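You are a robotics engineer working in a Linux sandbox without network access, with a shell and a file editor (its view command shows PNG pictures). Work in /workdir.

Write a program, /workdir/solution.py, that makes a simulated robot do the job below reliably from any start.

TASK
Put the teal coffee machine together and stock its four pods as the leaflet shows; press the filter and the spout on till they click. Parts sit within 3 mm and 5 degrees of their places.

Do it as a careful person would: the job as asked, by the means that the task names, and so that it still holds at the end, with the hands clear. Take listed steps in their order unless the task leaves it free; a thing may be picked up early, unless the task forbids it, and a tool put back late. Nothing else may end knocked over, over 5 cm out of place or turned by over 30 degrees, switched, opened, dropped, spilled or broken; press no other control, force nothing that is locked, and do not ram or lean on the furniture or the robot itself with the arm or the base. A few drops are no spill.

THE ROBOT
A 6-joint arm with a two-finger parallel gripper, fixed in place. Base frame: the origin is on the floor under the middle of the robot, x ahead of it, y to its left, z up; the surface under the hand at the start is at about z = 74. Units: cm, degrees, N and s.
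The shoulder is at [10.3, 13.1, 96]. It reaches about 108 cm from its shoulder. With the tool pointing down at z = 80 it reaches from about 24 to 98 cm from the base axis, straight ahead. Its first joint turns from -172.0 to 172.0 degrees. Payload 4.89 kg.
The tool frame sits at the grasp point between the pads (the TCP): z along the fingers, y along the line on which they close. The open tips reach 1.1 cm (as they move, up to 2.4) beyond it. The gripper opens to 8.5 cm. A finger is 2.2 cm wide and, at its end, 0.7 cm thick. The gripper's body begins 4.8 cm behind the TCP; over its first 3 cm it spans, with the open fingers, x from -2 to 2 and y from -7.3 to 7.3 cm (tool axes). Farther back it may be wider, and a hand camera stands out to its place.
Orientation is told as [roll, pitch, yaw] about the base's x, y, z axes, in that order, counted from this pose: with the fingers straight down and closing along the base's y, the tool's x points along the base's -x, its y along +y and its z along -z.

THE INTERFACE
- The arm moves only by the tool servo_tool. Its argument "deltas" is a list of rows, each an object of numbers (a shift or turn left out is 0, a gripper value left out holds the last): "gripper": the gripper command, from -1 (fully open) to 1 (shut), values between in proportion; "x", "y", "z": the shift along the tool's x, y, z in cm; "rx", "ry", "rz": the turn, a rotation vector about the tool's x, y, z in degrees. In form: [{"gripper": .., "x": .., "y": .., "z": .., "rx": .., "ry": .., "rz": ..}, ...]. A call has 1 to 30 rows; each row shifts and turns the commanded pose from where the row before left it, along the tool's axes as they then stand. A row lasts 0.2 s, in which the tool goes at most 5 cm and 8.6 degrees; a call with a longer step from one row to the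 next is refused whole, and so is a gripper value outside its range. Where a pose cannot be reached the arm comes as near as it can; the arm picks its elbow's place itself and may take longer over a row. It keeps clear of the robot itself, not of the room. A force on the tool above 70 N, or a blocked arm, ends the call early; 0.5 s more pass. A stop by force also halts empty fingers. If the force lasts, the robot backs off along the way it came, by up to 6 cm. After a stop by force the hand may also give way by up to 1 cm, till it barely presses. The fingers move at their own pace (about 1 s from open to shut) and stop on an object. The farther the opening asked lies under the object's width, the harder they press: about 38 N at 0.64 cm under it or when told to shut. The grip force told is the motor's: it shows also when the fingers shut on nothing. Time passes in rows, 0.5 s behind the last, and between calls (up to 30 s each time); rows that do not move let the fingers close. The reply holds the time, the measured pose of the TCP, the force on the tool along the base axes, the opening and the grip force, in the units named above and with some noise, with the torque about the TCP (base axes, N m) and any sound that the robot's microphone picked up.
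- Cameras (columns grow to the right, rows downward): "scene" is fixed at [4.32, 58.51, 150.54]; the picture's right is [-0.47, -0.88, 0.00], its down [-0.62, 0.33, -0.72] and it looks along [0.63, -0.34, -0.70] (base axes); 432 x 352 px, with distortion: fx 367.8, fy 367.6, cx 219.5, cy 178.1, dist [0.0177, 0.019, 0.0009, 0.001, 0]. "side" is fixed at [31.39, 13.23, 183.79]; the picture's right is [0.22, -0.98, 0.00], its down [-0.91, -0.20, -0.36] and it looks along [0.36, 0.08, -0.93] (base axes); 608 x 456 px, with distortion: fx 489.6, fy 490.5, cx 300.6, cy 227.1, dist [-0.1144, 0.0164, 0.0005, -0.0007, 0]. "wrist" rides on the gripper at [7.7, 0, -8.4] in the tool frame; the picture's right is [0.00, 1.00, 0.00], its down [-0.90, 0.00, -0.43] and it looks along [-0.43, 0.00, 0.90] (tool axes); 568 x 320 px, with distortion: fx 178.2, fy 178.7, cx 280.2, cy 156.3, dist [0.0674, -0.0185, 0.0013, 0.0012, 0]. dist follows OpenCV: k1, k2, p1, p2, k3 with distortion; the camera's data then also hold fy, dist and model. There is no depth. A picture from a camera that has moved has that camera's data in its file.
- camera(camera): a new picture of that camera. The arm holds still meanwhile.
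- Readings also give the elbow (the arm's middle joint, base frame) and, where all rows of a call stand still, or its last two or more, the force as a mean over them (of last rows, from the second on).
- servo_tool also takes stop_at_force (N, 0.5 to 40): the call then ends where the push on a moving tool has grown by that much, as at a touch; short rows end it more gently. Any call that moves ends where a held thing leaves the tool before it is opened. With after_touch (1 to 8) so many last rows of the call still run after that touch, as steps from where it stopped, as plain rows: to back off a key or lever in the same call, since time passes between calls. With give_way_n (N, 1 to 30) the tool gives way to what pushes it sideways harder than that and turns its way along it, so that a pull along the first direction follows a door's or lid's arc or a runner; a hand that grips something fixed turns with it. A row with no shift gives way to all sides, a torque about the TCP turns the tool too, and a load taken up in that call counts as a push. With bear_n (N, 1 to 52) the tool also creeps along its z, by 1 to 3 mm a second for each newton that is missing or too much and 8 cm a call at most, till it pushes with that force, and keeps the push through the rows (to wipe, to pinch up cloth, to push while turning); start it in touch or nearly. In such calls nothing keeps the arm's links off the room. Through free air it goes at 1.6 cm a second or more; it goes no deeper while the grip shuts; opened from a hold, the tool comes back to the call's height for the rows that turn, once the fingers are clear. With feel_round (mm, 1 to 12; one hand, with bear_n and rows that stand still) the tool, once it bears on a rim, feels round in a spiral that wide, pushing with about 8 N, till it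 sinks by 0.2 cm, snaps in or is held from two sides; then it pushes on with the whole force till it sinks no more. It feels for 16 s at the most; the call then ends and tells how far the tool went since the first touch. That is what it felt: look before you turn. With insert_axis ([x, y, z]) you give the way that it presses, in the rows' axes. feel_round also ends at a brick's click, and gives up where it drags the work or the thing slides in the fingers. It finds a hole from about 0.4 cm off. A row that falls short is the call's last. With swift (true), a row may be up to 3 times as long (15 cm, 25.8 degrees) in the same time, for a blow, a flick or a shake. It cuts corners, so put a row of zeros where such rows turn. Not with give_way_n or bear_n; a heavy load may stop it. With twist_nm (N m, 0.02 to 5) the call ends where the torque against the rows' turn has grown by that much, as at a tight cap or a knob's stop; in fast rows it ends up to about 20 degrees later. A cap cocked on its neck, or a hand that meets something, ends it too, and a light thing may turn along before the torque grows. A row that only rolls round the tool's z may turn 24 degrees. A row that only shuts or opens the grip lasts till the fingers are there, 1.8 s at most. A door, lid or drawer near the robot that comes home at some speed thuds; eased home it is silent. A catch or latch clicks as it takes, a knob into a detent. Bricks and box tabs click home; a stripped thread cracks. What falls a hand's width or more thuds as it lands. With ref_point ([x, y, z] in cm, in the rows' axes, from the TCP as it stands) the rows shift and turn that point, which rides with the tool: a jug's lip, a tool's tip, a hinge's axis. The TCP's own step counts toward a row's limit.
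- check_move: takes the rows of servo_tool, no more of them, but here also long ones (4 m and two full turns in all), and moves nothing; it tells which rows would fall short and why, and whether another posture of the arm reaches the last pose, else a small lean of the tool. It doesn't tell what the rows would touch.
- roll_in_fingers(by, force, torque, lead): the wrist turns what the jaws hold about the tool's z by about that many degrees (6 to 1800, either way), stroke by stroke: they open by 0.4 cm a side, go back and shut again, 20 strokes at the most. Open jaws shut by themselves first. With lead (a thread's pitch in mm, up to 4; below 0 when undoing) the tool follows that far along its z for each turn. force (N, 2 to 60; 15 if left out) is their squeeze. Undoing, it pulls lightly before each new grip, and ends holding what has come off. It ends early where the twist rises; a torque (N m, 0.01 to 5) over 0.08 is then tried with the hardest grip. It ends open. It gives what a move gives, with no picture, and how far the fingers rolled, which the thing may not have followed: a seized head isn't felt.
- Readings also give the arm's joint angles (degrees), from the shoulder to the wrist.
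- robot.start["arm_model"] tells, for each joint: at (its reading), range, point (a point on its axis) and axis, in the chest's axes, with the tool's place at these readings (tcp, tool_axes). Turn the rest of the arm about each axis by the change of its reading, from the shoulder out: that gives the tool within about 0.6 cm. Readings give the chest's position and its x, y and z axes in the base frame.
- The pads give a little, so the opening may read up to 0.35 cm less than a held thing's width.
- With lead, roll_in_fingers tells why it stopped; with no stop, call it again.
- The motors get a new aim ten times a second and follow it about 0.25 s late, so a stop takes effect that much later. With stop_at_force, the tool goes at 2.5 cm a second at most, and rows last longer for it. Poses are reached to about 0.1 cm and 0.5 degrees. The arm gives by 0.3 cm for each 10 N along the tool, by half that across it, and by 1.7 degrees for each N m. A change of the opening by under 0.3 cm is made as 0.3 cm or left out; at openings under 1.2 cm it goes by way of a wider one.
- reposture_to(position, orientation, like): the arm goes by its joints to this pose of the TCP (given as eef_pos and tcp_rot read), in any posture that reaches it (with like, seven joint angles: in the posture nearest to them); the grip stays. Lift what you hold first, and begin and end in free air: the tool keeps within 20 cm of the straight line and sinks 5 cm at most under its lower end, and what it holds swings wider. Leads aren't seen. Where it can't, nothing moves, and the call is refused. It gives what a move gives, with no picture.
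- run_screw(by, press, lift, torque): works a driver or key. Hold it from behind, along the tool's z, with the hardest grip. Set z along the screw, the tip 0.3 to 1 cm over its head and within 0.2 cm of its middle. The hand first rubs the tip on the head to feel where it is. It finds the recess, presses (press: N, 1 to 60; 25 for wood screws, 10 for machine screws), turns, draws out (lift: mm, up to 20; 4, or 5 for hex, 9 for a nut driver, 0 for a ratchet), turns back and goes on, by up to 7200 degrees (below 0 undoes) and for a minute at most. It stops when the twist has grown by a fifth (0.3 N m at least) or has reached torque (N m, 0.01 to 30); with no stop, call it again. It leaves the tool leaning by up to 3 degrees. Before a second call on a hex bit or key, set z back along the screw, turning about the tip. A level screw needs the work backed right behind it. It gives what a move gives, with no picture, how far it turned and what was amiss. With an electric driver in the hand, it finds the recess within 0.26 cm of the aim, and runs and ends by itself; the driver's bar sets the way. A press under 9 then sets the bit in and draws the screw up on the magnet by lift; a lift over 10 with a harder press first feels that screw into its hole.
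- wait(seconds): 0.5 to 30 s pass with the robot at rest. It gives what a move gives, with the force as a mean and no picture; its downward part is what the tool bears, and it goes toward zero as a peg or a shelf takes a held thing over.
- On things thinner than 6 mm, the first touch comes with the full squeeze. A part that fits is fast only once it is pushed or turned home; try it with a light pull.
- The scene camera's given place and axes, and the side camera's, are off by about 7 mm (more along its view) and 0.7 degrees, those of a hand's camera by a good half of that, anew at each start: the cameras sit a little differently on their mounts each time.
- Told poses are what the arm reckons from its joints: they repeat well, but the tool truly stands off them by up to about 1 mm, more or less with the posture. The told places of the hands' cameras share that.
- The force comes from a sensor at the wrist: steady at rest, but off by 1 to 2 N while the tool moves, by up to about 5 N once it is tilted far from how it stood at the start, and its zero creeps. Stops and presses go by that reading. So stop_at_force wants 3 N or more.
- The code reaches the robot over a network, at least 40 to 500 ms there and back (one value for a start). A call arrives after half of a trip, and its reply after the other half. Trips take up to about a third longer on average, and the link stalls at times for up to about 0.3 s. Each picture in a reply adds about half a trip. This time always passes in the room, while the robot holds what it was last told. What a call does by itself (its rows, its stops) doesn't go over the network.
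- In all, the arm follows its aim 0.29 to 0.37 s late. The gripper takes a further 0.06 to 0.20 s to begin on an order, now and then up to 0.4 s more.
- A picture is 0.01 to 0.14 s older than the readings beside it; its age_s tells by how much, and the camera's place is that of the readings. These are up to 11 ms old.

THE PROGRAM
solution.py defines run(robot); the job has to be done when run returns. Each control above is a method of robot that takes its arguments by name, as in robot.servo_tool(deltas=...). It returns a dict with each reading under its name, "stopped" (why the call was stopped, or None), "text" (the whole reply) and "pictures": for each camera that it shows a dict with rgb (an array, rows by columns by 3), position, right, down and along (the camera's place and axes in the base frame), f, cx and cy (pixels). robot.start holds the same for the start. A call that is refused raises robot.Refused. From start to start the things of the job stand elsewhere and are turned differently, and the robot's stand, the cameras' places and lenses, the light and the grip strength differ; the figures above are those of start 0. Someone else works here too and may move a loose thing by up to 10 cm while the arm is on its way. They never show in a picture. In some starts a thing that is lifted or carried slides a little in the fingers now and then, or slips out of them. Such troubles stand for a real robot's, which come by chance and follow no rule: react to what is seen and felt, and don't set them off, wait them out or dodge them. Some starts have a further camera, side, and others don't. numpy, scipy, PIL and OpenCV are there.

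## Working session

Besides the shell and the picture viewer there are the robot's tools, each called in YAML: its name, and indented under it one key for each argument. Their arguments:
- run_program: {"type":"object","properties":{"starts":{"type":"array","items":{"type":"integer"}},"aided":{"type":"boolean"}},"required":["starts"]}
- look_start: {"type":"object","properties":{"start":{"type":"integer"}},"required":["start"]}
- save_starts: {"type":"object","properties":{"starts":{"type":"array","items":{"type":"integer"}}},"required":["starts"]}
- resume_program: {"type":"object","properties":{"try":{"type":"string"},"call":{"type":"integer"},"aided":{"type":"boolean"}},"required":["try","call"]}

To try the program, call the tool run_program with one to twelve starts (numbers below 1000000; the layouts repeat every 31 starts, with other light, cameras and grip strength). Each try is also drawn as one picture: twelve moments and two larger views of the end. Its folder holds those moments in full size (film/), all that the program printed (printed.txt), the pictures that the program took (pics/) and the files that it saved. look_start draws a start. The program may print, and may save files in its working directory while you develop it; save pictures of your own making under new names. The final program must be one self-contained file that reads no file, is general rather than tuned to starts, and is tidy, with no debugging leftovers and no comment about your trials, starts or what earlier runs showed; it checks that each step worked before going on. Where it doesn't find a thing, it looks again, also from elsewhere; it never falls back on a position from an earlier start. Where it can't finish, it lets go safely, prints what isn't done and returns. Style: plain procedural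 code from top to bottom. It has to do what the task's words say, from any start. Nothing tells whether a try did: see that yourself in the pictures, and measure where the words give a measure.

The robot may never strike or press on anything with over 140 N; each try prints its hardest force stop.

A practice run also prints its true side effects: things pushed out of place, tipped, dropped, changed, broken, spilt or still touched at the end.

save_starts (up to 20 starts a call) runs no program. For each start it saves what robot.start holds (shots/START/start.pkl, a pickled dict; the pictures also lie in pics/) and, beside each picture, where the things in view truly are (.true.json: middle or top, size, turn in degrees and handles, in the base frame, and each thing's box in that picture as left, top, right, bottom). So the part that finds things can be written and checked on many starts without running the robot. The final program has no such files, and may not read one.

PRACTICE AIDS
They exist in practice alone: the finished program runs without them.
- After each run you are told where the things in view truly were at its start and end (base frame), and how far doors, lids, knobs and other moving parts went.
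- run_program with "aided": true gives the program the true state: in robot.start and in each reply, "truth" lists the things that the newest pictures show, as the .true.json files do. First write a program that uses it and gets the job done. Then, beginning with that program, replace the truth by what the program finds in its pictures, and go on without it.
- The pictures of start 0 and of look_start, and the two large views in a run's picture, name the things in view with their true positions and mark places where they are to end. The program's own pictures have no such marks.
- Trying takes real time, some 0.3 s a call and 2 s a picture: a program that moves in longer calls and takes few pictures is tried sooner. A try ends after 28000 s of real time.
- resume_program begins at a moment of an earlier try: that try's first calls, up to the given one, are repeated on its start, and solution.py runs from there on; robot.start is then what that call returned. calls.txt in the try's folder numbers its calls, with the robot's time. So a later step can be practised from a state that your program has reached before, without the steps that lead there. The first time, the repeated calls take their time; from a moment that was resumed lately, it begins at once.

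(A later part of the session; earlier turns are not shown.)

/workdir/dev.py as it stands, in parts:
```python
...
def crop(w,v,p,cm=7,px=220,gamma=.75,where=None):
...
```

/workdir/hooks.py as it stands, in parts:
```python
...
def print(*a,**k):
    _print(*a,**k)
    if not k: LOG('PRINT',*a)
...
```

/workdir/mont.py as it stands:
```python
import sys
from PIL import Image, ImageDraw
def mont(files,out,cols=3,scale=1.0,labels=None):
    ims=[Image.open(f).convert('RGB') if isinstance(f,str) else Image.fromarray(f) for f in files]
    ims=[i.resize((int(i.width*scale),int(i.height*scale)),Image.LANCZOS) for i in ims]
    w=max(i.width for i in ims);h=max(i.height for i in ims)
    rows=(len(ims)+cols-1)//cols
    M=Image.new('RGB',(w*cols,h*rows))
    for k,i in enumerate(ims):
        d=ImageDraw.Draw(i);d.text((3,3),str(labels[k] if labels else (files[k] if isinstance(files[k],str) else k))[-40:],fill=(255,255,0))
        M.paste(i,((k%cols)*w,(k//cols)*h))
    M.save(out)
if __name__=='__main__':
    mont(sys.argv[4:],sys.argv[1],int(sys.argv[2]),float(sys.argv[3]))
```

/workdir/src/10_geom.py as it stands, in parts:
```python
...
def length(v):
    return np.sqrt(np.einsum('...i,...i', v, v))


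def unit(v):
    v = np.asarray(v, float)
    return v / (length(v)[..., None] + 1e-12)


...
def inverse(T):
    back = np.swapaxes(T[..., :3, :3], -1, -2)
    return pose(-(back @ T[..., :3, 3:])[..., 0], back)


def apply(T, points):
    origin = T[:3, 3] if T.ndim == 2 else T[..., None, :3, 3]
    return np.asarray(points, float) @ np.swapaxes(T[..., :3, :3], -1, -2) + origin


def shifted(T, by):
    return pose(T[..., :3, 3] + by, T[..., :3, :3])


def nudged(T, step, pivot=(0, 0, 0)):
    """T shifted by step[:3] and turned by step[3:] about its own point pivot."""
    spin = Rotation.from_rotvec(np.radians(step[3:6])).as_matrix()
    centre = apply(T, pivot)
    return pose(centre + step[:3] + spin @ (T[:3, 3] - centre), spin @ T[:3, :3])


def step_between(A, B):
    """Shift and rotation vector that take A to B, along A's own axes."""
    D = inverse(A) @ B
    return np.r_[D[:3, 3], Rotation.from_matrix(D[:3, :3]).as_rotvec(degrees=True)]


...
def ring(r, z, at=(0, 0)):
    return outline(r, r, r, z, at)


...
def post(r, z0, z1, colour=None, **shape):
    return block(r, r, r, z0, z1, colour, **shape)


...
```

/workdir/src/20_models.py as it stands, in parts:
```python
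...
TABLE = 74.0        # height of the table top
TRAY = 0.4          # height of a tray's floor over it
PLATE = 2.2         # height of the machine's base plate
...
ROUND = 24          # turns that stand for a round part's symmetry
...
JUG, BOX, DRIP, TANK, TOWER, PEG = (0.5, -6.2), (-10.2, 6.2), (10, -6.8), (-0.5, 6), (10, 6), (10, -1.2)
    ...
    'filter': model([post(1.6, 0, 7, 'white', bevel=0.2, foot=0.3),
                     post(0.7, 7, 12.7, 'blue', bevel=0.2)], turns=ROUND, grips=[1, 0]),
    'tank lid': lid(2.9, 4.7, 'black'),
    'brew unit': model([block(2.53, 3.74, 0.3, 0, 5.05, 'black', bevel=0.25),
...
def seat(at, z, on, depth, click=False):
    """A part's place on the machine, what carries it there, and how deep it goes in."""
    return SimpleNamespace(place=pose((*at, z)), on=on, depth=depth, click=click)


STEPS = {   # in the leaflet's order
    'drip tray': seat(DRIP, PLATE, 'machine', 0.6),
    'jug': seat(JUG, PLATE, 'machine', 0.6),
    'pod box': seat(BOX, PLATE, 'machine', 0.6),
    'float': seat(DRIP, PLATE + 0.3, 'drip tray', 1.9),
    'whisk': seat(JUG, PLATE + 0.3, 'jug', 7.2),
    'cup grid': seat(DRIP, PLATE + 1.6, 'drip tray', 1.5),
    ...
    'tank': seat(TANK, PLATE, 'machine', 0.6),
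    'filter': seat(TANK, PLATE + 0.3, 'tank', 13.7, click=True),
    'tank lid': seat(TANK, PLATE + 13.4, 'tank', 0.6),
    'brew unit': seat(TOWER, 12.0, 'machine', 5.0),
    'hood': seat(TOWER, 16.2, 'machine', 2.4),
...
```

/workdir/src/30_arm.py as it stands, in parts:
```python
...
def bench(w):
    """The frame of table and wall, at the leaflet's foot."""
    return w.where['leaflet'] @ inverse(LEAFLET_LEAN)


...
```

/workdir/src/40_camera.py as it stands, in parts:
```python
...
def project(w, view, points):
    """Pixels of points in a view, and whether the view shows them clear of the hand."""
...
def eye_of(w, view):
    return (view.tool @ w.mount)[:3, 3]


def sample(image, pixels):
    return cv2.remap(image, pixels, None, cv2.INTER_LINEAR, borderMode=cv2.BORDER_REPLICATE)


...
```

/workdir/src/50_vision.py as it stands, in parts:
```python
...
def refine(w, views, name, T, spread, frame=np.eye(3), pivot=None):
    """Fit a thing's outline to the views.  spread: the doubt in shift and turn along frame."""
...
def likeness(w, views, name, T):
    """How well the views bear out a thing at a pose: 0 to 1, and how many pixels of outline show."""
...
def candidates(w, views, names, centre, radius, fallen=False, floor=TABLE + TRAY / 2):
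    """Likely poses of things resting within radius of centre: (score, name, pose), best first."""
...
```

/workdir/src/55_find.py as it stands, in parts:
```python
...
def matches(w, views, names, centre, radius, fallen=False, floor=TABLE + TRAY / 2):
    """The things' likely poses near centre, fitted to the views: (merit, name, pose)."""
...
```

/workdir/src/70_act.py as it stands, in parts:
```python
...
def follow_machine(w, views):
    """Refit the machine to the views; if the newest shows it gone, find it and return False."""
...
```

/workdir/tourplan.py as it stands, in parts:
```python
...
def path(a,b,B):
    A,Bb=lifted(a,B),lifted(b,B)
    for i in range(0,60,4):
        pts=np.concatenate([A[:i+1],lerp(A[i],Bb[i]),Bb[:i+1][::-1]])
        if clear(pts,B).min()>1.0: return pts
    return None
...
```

```bash
cd /workdir && cat dev.py && cat build.py && cat shapefit.py | head -60 && ls runs/011_start24 | head -30
```

```text
import pickle,sys,time,glob,json,os
sys.path.insert(0,'/workdir')
from build import source
exec(compile(source(),'prog','exec'))
from mont import mont
import util
NAMES={'teal coffee machine':'machine','drip tray':'drip tray','red float':'float','cup grid':'cup grid','grey pod box':'pod box','grey box lid':'box lid','frother jug':'jug','frother whisk':'whisk','round frother lid':'round lid','clear water tank':'tank','black tank lid':'tank lid','brew unit':'brew unit','teal machine hood':'hood','gold coffee pod':'gold pod','purple coffee pod':'purple pod','green coffee pod':'green pod'}
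def true_where(s):
    return {NAMES[k]:pose([*t['centre'][:2],t['foot_top_z'][0]],turn(Z,t['yaw'])) for k,t in util.truth(s%31).items()}
def load_views(path):
    mount,log=pickle.load(open(path,'rb'))
    w=SimpleNamespace(mount=mount,mount_doubt=.5,where={},held=None,floor=TABLE+TRAY,seated={},hint={})
    V=[]
    for p,w.tool,w.width in log: V.append(view_from(w,p))
    w.aim=w.tool
    return w,V
def rgb(v,mask=True):
    im=v.image.clip(0,255).astype(np.uint8).copy()
    if mask:
        c,_=cv2.findContours(v.free.astype(np.uint8),cv2.RETR_LIST,cv2.CHAIN_APPROX_NONE);cv2.drawContours(im,c,-1,(0,255,0),1)
    return im
def shot_view(s,c):
    p=util.load_pic(f'/workdir/shots/{s}/pics/000_{c}')
    T=pose(p['position'],Rotation.from_matrix(np.array([p['right'],p['down'],p['along']]).T).as_matrix())
    w=SimpleNamespace(mount=np.eye(4),tool=T,width=8.5,mount_doubt=.5,where={},held=None,floor=TABLE+TRAY,seated={},hint={})
    if c=='wrist':
        w.mount=pose([7.68,0,-8.46],np.array([[0,1,0],[-.9028,0,-.4301],[-.4301,0,.9028]]).T);w.tool=T@inverse(w.mount)
        return w,view_from(w,p)
    w.mount=pose([0,0,100]);w.tool=T@inverse(w.mount)
    return w,view_from(w,p)
SHOTS=sorted(int(os.path.basename(d)) for d in glob.glob('/workdir/shots/*'))
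def draw(w,v,where,im=None,scale=1,col=(255,255,0)):
    im=cv2.resize(rgb(v,False),None,fx=scale,fy=scale,interpolation=cv2.INTER_CUBIC) if im is None else im
    for n,T in where.items():
        p=edge_profiles(w,v,n,T,1)
        if p is None: continue
        for u in (project(w,v,p.points)[0]+.5)*scale-.5: cv2.circle(im,tuple(int(q*16) for q in u),9,col,-1,cv2.LINE_AA,4)
    return im
def yaw_of(T): return np.degrees(np.arctan2(T[1,0],T[0,0]))
np.set_printoptions(suppress=True,linewidth=220,precision=2)
def crop(w,v,p,cm=7,px=220,gamma=.75,where=None):
    u=project(w,v,np.array([p]))[0][0];size=cm*v.lens[0,0]/apply(inverse(v.tool@w.mount),p)[2];k=px/2/size
    A=np.array([[k,0,px/2-k*u[0]],[0,k,px/2-k*u[1]]],float)
    im=cv2.warpAffine((255*(v.image.clip(0,255)/255)**gamma).astype(np.uint8),A,(px,px),flags=cv2.INTER_CUBIC)
    for n,T in (where or {}).items():
        e=edge_profiles(w,v,n,T,1)
        if e:
            for q in project(w,v,e.points)[0]@A[:,:2].T+A[:,2]: cv2.circle(im,tuple(int(a*16) for a in q),10,(255,255,0),-1,cv2.LINE_AA,4)
    return im
import glob,sys
def source(): return ''.join(open(f).read() for f in sorted(glob.glob('/workdir/src/*.py')))
if __name__=='__main__':
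    s=source()
    for extra in sys.argv[1:]: s+='\n\n'+open(extra).read()
    open('/workdir/solution.py','w').write(s);print(len(s.splitlines()),'lines')
exec(open('/workdir/dev.py').read())
from scipy.spatial import cKDTree
np.set_printoptions(suppress=True,linewidth=220,precision=2)
cal=pickle.load(open('cal12c.pkl','rb'))
names=sys.argv[1].split(',') if len(sys.argv)>1 else None
# basis per block: ex0 ey0 z0 ex1 ey1 z1 sx sy round
BAS={};off={};N=0
def basis(n):
    m=MODELS[n];sp={'machine':.5}.get(n,.35);B=[];k=0;nb=len(m.blocks)
    tot=len(m.edges.at);out=np.zeros((tot,3,9*(nb+2)))
    for i,b in enumerate(m.blocks):
        c=len(edge_samples([b],[],sp).at);p=m.edges.at[k:k+c]-b.centre
        t=np.clip((p[:,2]/b.half[2]+1)/2,0,1);t=np.where(b.half[2]>.4,np.clip((t-.2)/.6,0,1),t)
        inner=b.half[:2]-b.rounding
        d=unit((np.abs(p[:,:2])-inner).clip(0))*np.sign(p[:,:2]);rnd=inner.max()<.01
        ex=d*[1,0] if rnd else np.sign(p[:,:2])*[1,0]; ey=d*[0,1] if rnd else np.sign(p[:,:2])*[0,1]
        if rnd: ex,ey=d,0*d
        o=out[k:k+c,:,9*i:9*i+9]
        o[:,:2,0]=ex*(1-t[:,None]);o[:,:2,1]=ey*(1-t[:,None]);o[:,2,2]=1-t
        o[:,:2,3]=ex*t[:,None];o[:,:2,4]=ey*t[:,None];o[:,2,5]=t
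        if n=='machine' and i: o[:,0,6]=1;o[:,1,7]=1
        if not rnd: o[:,:2,8]=(d-np.sign(p[:,:2]))*(np.abs(d).min(1)>.05)[:,None]
        k+=c
    p=m.edges.at[k:];o=out[k:,:,9*nb:]
    if n=='machine':
        cs=np.array(list(POD_RINGS.values()));j=length(p[:,None,:2]-cs).argmin(1);d=p[:,:2]-cs[j];big=length(d)>2.1
        o[big,:2,0]=unit(d[big]);o[big,2,2]=1;o[~big,:2,3]=unit(d[~big]);o[~big,2,5]=1;o[:,0,6]=1;o[:,1,7]=1
        rim=np.nonzero(p[:,2]>2.74)[0];o[rim]=0
        for j in rim:
            i=min(range(nb-4,nb),key=lambda i:abs(distance_to(m.blocks[i],p[j])));b=m.blocks[i];q=p[j,:2]-b.centre[:2]
            out[k+j,0,9*i+6]=out[k+j,1,9*i+7]=1
            o[j,:2,8]=unit((np.abs(q)-b.half[:2]+b.rounding).clip(0))*np.sign(q);o[j,2,4]=1
    elif len(p):
        if n=='jug': o[:,:2,3]=unit(p[:,:2])
        else: o[:,0,3]=np.sign(p[:,0]);o[:,1,4]=np.sign(p[:,1])
        o[:,2,5]=1
    return out[:,:,:9*(nb+1)]
ALL=list(NAMES.values())
for n in ALL: BAS[n]=basis(n);off[n]=N;N+=BAS[n].shape[2]
trees={n:cKDTree(MODELS[n].edges.at) for n in ALL};AT={n:MODELS[n].edges.at.copy() for n in ALL}
data=[]
for s in range(12):
    w,V=load_views(f'runs/009_start{s}/look.pkl');w.mount,w.where=cal[s];tw=true_where(s)
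    if s==3: tw['machine']=w.where['machine']
    tw['machine'][2,3]=74;w.where.update(tw)
    if s==7: del w.where['float']
    del w.where['leaflet']
    data.append((w,V[4:],dict(w.where)))
shape=np.zeros(N)
def unhidden(w,view,name,T,points):
    pixels,shown=project(w,view,points)
    if len(points):
        idx=cKDTree(MODELS[name].edges.at).query(apply(inverse(T),points))[1]
        shown[shown]=~hidden(eye_of(w,view),apply(T,AT[name][idx])[shown],{**w.where,name:T})
    return pixels,shown
for it in range(6):
    H=np.eye(N)/.15**2;g=-shape/.15**2;back=[];cnt=0;ss=0
    for w,V,tw in data:
        ns=list(w.where);M=6+3*len(ns)
        A=np.diag(np.r_[np.full(6,1.),np.tile([1/.06**2,1/.06**2,1/.5**2],len(ns))]);a=np.zeros(M);C=np.zeros((M,N))
calls.txt
film
film.png
log.txt
pics
printed.txt
solution.py
state115.pkl
state136.pkl
state146.pkl
state173.pkl
view002.pkl
view004.pkl
view006.pkl
view008.pkl
view010.pkl
view012.pkl
view014.pkl
view016.pkl
view018.pkl
view020.pkl
view022.pkl
view024.pkl
view026.pkl
view028.pkl
view030.pkl
view032.pkl
view035.pkl
view037.pkl
view039.pkl
```

```bash
cd /workdir && export OMP_NUM_THREADS=1 && cat mont.py && cat >> dev.py <<'E'
def lv(run,k):
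    d,mount,where,seated,width=pickle.load(open(f'/workdir/runs/{run}/view{k:03d}.pkl','rb'))
    d['image']=cv2.imdecode(d['image'],1).astype(np.float32);d['free']=cv2.imdecode(d['free'],0).astype(bool)
    v=SimpleNamespace(**d)
    w=SimpleNamespace(mount=mount,mount_doubt=.2,where=where,seated=seated,held=None,floor=TABLE+TRAY,hint={},width=width,tool=v.tool,aim=v.tool)
    return w,v
def vids(run): return sorted(int(os.path.basename(f)[4:-4]) for f in glob.glob(f'/workdir/runs/{run}/view*.pkl'))
def lstate(run,k):
    w=SimpleNamespace(**pickle.load(open(f'/workdir/runs/{run}/state{k:03d}.pkl','rb')))
    if w.held: w.held=SimpleNamespace(**w.held)
    return w
E
cat > g1.py <<'E'
exec(open('/workdir/dev.py').read())
run='011_start24';S=lstate(run,115)
ims=[]
for k in vids(run)[:15]:
    w,v=lv(run,k)
    p=apply(S.where['filter'],6*Z);u,sh=project(S,v,p[None])
    print(k,u,sh)
    if sh[0]: ims.append(crop(S,v,p,12,260,where={}))
print(apply(inverse(bench(S)),S.where['filter'][:3,3]),apply(inverse(bench(S)),S.where['machine'][:3,3]))
run='011_start148'
for k in (32,35,39,42,44):
    w,v=lv(run,k);T={**w.where,**v.load}['pod box']
    ims.append(crop(w,v,apply(T,6*Z),7,260,where={'pod box':T}))
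mont(ims,'v/a.png',4)
E
python3 g1.py
```

```text
import sys
from PIL import Image, ImageDraw
def mont(files,out,cols=3,scale=1.0,labels=None):
    ims=[Image.open(f).convert('RGB') if isinstance(f,str) else Image.fromarray(f) for f in files]
    ims=[i.resize((int(i.width*scale),int(i.height*scale)),Image.LANCZOS) for i in ims]
    w=max(i.width for i in ims);h=max(i.height for i in ims)
    rows=(len(ims)+cols-1)//cols
    M=Image.new('RGB',(w*cols,h*rows))
    for k,i in enumerate(ims):
        d=ImageDraw.Draw(i);d.text((3,3),str(labels[k] if labels else (files[k] if isinstance(files[k],str) else k))[-40:],fill=(255,255,0))
        M.paste(i,((k%cols)*w,(k//cols)*h))
    M.save(out)
if __name__=='__main__':
    mont(sys.argv[4:],sys.argv[1],int(sys.argv[2]),float(sys.argv[3]))
2 [[250.3  157.58]] [ True]
4 [[-11.15  75.79]] [False]
6 [[18.55 -2.51]] [False]
8 [[ 152.33 -122.04]] [False]
10 [[ 30.12 228.35]] [ True]
12 [[355.19 296.62]] [False]
14 [[112.85 183.23]] [ True]
16 [[278.72 506.25]] [False]
18 [[198.67 501.05]] [False]
20 [[207.66 495.32]] [False]
22 [[273.33 507.23]] [False]
24 [[345.06 193.42]] [False]
26 [[304.5  273.07]] [ True]
28 [[300.36 264.09]] [ True]
30 [[295.97 182.22]] [ True]
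[ 73.07 -27.57  -0.18] [ 30.13 -20.03  -0.21]
```

View /workdir/v/a.png

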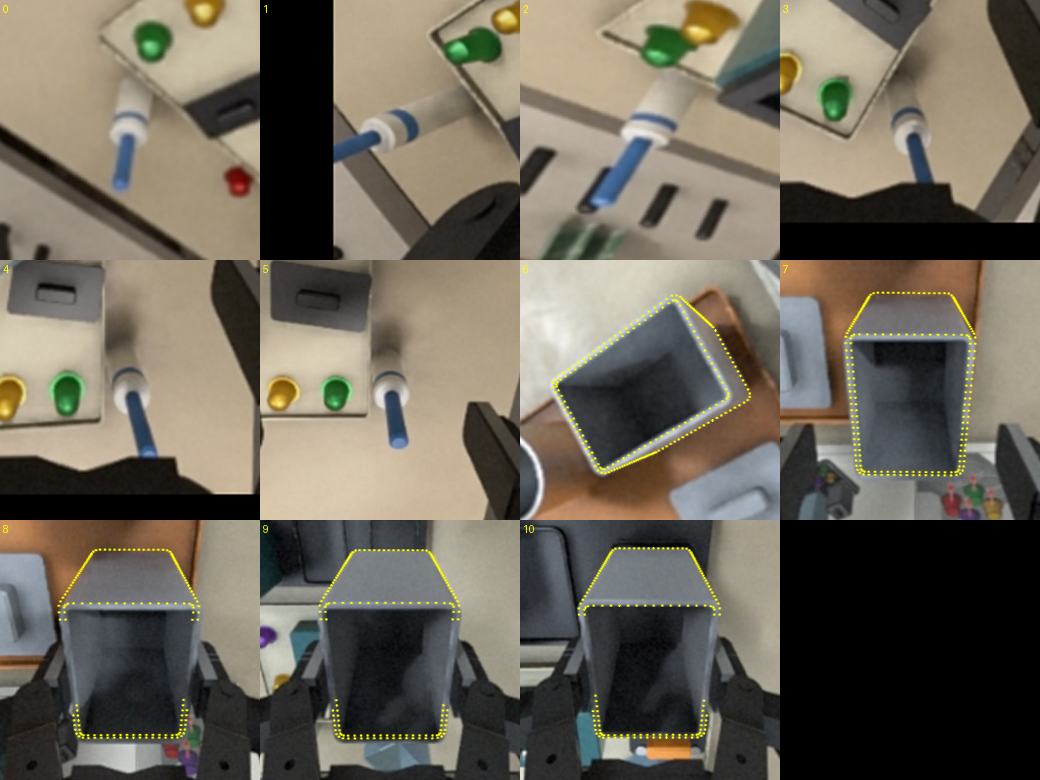

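```bash
cd /workdir && export OMP_NUM_THREADS=1 && cat > g2.py <<'E'
exec(open('/workdir/dev.py').read())
for run,st in (('011_start24',115),('011_start117',102)):
    S=lstate(run,st);ks=vids(run)[:15]
    V=[lv(run,k)[1] for k in ks];w=lv(run,30)[0]
    print(S.where['filter'][:3,3],sorted(set(STEPS)-set(w.where)))
    beside=apply(inverse(bench(w)),w.where['machine'][:3,3])[0]
    c=apply(bench(w),(beside+34,-18,0))
    for s,n,T in candidates(w,V[-4:],['filter'],c,27): print(' cand',round(s,2),T[:3,3])
    for s,n,T in matches(w,V[-4:],['filter'],c,27): print(' match',round(s,2),T[:3,3],likeness(w,V[-4:],n,T))
    print(likeness(S,V[-4:],'filter',S.where['filter']))
    for s,n,T in candidates(w,V[-4:],['filter'],S.where['filter'][:3,3],1.5): print(' near',round(s,2),T[:3,3])
    t=time.time()
    for s,n,T in matches(S,V,['filter'],(55,0),70): print(' all',round(s,2),T[:3,3],likeness(w,V,n,T))
    print(time.time()-t)
E
python3 g2.py; sed -n 60,100p shapefit.py
```

```text
[ 56.32 -54.79  74.03] ['box lid', 'brew unit', 'cup grid', 'drip tray', 'filter', 'float', 'gold pod', 'green pod', 'hood', 'jug', 'pod box', 'purple pod', 'red pod', 'round lid', 'spout', 'tank', 'tank lid', 'whisk']
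 cand 0.2 [ 56.28 -54.74  74.2 ]
 cand 0.15 [ 53.28 -30.74  74.2 ]
 cand 0.13 [ 54.18 -42.44  74.2 ]
 match 0.15 [ 56.23 -54.72  74.08] (np.float64(0.33527947236178857), np.float64(503.90463938179096))
 match 0.06 [ 52.75 -31.    74.21] (np.float64(0.15500379424854144), np.float64(360.81729761687296))
 match 0.03 [ 53.34 -42.95  74.31] (np.float64(0.08914259099432248), np.float64(413.3454995711287))
(np.float64(0.33904898291296587), np.float64(502.88544700123884))
 near 0.21 [ 56.62 -54.79  74.2 ]
 near -0.01 [ 54.82 -54.19  74.2 ]
 near -0.01 [ 55.42 -56.29  74.2 ]
 all 0.04 [87.28 38.32 74.25] (np.float64(0.0356294707891086), np.float64(91.8229942825901))
 all 0.2 [ 56.32 -54.78  74.02] (np.float64(0.4254309443225227), np.float64(1054.591402774614))
 all 0.0 [97.3 36.  74.2] (0.0, 0.0)
1.3488280773162842
[ 56.28 -54.74  74.04] ['box lid', 'brew unit', 'cup grid', 'drip tray', 'filter', 'float', 'gold pod', 'green pod', 'hood', 'jug', 'pod box', 'purple pod', 'red pod', 'round lid', 'spout', 'tank', 'tank lid', 'whisk']
 cand 0.16 [ 52.84 -31.29  74.2 ]
 cand 0.14 [ 82.54 -51.99  74.2 ]
 cand 0.13 [ 56.44 -54.69  74.2 ]
 match 0.04 [ 53.04 -30.91  74.07] (np.float64(0.10260836096689616), np.float64(832.2209333135902))
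 match 0.02 [ 82.42 -51.81  74.16] (np.float64(0.06384616758103254), np.float64(409.52074357344884))
 match 0.14 [ 56.24 -54.81  74.02] (np.float64(0.37321258104660676), np.float64(252.8796118050403))
(np.float64(0.3884233186098822), np.float64(252.5677399136552))
 near 0.13 [ 56.28 -54.74  74.2 ]
 near 0.06 [ 55.08 -56.24  74.2 ]
 near 0.01 [ 55.08 -53.24  74.2 ]
 all 0.06 [86.91 28.24 74.22] (np.float64(0.10896273637836881), np.float64(140.03312310004836))
 all 0.04 [82.53 29.8  74.15] (np.float64(0.06881743567222258), np.float64(544.3027798923459))
 all 0.0 [100.6  42.6  74.2] (0.0, 0.0)
1.2170228958129883
        A=np.diag(np.r_[np.full(6,1.),np.tile([1/.06**2,1/.06**2,1/.5**2],len(ns))]);a=np.zeros(M);C=np.zeros((M,N))
        for k,n in enumerate(ns):
            T=w.where[n];a[6+3*k:8+3*k]=(tw[n]-T)[:2,3]/.06**2
            for v in V:
                seen=edge_profiles(w,v,n,T,4)
                if not seen: continue
                o,tr=nearest_edges(seen)
                if it<3: tr=tr*(1+(o/.8)**2)/(1+(o/2)**2)
                cam=v.tool@w.mount;idx=cKDTree(MODELS[n].edges.at).query(apply(inverse(T),seen.points))[1]
                J=np.zeros((len(o),M));J[:,:6]=-levers(seen,cam[:3,3])@np.kron(np.eye(2),cam[:3,:3]);J[:,6+3*k:9+3*k]=levers(seen,T[:3,3])[:,[0,1,5]]
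                K=np.einsum('ij,ijk->ik',seen.slope@T[:3,:3],BAS[n][idx]);sl=slice(off[n],off[n]+K.shape[1]);tr=tr*.1
                A+=J.T*tr@J;a+=J.T*tr@o;C[:,sl]+=J.T*tr@K;H[sl,sl]+=K.T*tr@K;g[sl]+=K.T*tr@o;ss+=tr@o**2;cnt+=tr.sum()
        Ai=np.linalg.inv(A);H-=C.T@Ai@C;g-=C.T@Ai@a;back.append((Ai,a,C,ns))
    d=np.linalg.solve(H,g);shape+=d
    for (w,V,tw),(Ai,a,C,ns) in zip(data,back):
        x=Ai@(a-C@d);w.mount=w.mount@nudged(np.eye(4),x[:6])
        for k,n in enumerate(ns): e=x[6+3*k:9+3*k];w.where[n]=nudged(w.where[n],np.r_[e[:2],0,0,0,e[2]])
    for n in ALL: MODELS[n].edges.at=AT[n]+BAS[n]@shape[off[n]:off[n]+BAS[n].shape[2]]
    print(it,cnt.round(),np.sqrt(ss/cnt).round(3))
sd=np.sqrt(np.diag(np.linalg.inv(H)))
print('ex0 ey0 z0 | ex1 ey1 z1 | sx sy round')
for n in names or ALL:
    x=shape[off[n]:off[n]+BAS[n].shape[2]].reshape(-1,9);e=sd[off[n]:off[n]+BAS[n].shape[2]].reshape(-1,9)
    for i,(r,q) in enumerate(zip(x,e)):
        if q.min()<.1: print(f'{n:10s} {i}',' '.join('   . ' if b>.1 else f'{a:+.2f}' for a,b in zip(r,q)))
pickle.dump({s:(d[0].mount,{'machine':d[0].where['machine'],'leaflet':pickle.load(open('given.pkl','rb'))[s][0]}) for s,d in enumerate(data)},open('cal12c.pkl','wb'))
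```

```bash
cd /workdir && export OMP_NUM_THREADS=1 && cat > g3.py <<'E'
exec(open('/workdir/dev.py').read())
run='011_start86';ims=[]
for k in (52,55,59,63,65,74):
    w,v=lv(run,k);T={**w.where,**v.load}['filter']
    ims.append(crop(w,v,apply(T,6*Z),6.5,340,where={'filter':T} if k in (52,63) else {}))
mont(ims,'v/a.png',3)
# positive and negative checks of a seated part
for run,items in (('011_start24',{136:'drip tray',173:'float',193:'cup grid'}),('011_start55',{49:'jug',86:'whisk',106:'round lid'}),('011_start86',{50:'tank',74:'filter',94:'tank lid'}),('011_start117',{125:'brew unit',146:'hood',176:'spout'}),('011_start148',{49:'pod box',69:'box lid',91:'red pod',124:'green pod'})):
    for k,n in items.items():
        w,v=lv(run,k);follow_machine(w,[v]);seat=w.where['machine']@STEPS[n].place
        if n=='brew unit': seat=shifted(seat,.5*Z)
        out=[]
        for off in ([0,0,0,0,0,0],[.3,0,-.5,0,0,0],[0,0,-.25,7,0,0],[0,0,-.25,0,7,0]):
            s=nudged(seat,np.array(off,float),[0,0,0])
            a=refine(w,[v],n,s,[.04,.04,.06,.3,.3,.5]);b=refine(w,[v],n,s,[.25,.25,.25,3,3,3])
            e=step_between(s,b)
            out.append(f'{likeness(w,[v],n,a)[0]:.2f}/{likeness(w,[v],n,b)[0]:.2f} d{length(e[:3]):.2f} t{length(e[3:5]):4.1f}')
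        print(f'{n:10s} px{likeness(w,[v],n,seat)[1]:4.0f}',' | '.join(out))
E
python3 g3.py
```

```text
drip tray  px 596 0.60/0.61 d0.08 t 0.7 | 0.43/0.64 d0.46 t 3.1 | 0.54/0.55 d0.20 t 4.7 | 0.40/0.54 d0.40 t 2.3
float      px  78 0.70/0.73 d0.14 t 0.8 | 0.06/0.72 d0.40 t 0.3 | 0.59/0.72 d0.18 t 1.6 | 0.21/0.69 d0.20 t 4.1
cup grid   px1224 0.67/0.68 d0.12 t 0.6 | 0.59/0.68 d0.41 t 1.0 | 0.59/0.68 d0.14 t 7.3 | 0.54/0.67 d0.11 t 6.0
jug        px 385 0.75/0.75 d0.19 t 0.8 | 0.52/0.76 d0.57 t 1.5 | 0.36/0.76 d0.28 t 7.7 | 0.22/0.75 d0.34 t 6.2
whisk      px 134 0.24/0.26 d0.16 t 1.1 | 0.06/0.25 d0.47 t 0.4 | 0.06/0.06 d0.08 t 1.2 | 0.03/0.23 d0.48 t 3.5
round lid  px 221 0.38/0.38 d0.15 t 1.5 | 0.36/0.33 d0.25 t 1.5 | 0.28/0.33 d0.21 t 0.7 | 0.33/0.29 d0.11 t 2.2
tank       px 603 0.55/0.50 d0.20 t 0.1 | 0.42/0.48 d0.29 t 1.0 | 0.30/0.38 d0.15 t 3.1 | 0.18/0.20 d0.25 t 2.3
filter     px 195 0.26/0.26 d0.06 t 0.0 | 0.25/0.26 d0.17 t 0.9 | 0.02/0.03 d0.37 t 1.2 | 0.09/0.13 d0.39 t 0.2
tank lid   px 307 0.49/0.51 d0.19 t 0.9 | 0.29/0.54 d0.37 t 0.7 | 0.46/0.55 d0.35 t 3.0 | 0.46/0.51 d0.10 t 2.8
brew unit  px 316 0.64/0.68 d0.21 t 2.6 | 0.45/0.71 d0.41 t 3.1 | 0.32/0.46 d0.32 t 0.5 | 0.05/0.51 d0.56 t 3.4
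hood       px 375 0.64/0.75 d0.17 t 1.5 | 0.43/0.74 d0.51 t 1.4 | 0.51/0.71 d0.15 t 6.4 | 0.23/0.74 d0.20 t 4.8
spout      px 259 0.43/0.46 d0.11 t 1.1 | 0.23/0.47 d0.47 t 0.3 | 0.31/0.46 d0.29 t 4.6 | 0.28/0.46 d0.29 t 2.4
pod box    px 530 0.44/0.45 d0.18 t 0.8 | 0.22/0.44 d0.40 t 1.2 | 0.31/0.34 d0.09 t 1.5 | 0.19/0.45 d0.10 t 7.1
box lid    px 283 0.62/0.64 d0.10 t 1.4 | 0.26/0.64 d0.47 t 1.3 | 0.51/0.61 d0.12 t 5.0 | 0.56/0.61 d0.16 t 3.2
red pod    px 181 0.48/0.45 d0.50 t 1.9 | 0.40/0.49 d0.28 t 0.3 | 0.44/0.42 d0.57 t 0.5 | 0.46/0.50 d0.17 t 1.3
green pod  px 173 0.49/0.44 d0.03 t 1.1 | 0.49/0.52 d0.08 t 0.2 | 0.27/0.54 d0.56 t 3.3 | 0.44/0.45 d0.41 t 1.7
```

View /workdir/v/a.png

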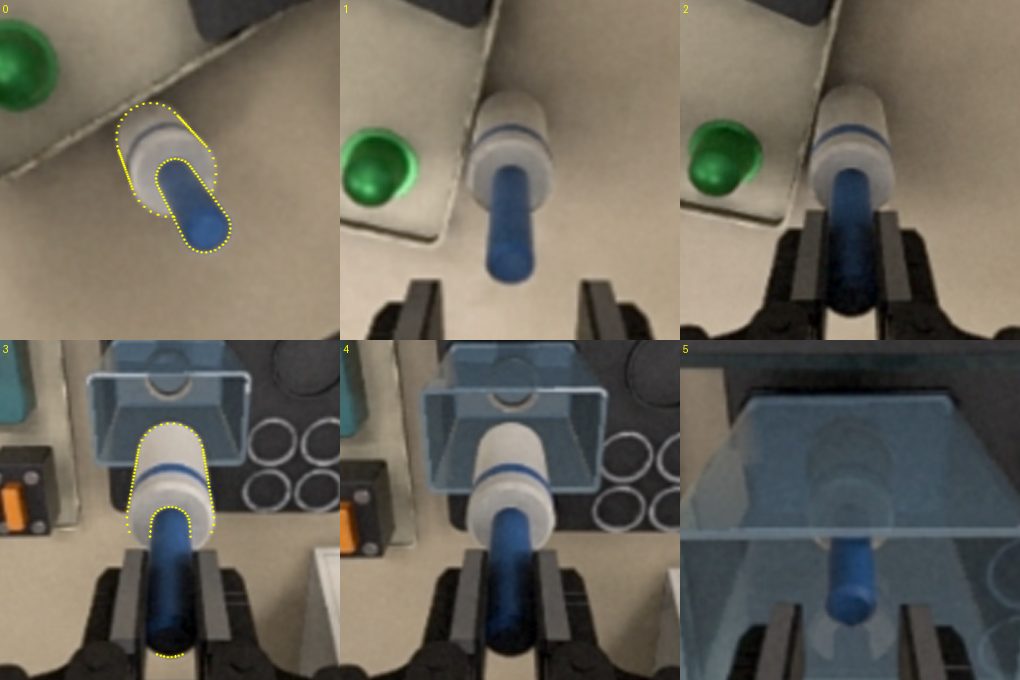

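```bash
cd /workdir && export OMP_NUM_THREADS=1 && cat > g3.py <<'E'
exec(open('/workdir/dev.py').read())
run='011_start86'
for k in (55,59,63):
    w,v=lv(run,k);T={**w.where,**v.load}['filter']
    d=unit((eye_of(w,v)-T[:3,3])*[1,1,0]);z=np.arange(3.5,7,.1)
    p=T[:3,3]+1.6*d+z[:,None]*Z
    c=sample(v.image,project(w,v,p)[0][None])[0];b=c[:,2]-c[:,0]
    on=z[b>(b.max()+b.min())/2];print(on.min(),on.max())
E
python3 g3.py
python3 - <<'E'
import re
p='/workdir/src/20_models.py';s=open(p).read()
s=s.replace("""                     post(0.7, 7, 12.7, 'blue', bevel=0.2)], turns=ROUND, grips=[1, 0]),""","""                     post(0.7, 7, 12.7, 'blue', bevel=0.2)],
                    [ring(1.62, z) for z in (4.85, 5.55)], turns=ROUND, grips=[1, 0]),""")
s=s.replace("seat(DRIP, PLATE + 0.3, 'drip tray', 1.9)","seat(DRIP, PLATE + 0.4, 'drip tray', 1.8)").replace("seat(JUG, PLATE + 0.3, 'jug', 7.2)","seat(JUG, PLATE + 0.4, 'jug', 7.1)").replace("seat(TANK, PLATE + 0.3, 'tank', 13.7,","seat(TANK, PLATE + 0.4, 'tank', 13.6,").replace("seat(TOWER, 12.0, 'machine', 5.0)","seat(TOWER, 12.5, 'machine', 4.5)")
open(p,'w').write(s)
E
```

```text
5.200000000000001 6.3000000000000025
5.300000000000002 6.100000000000002
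5.200000000000001 6.100000000000002
```

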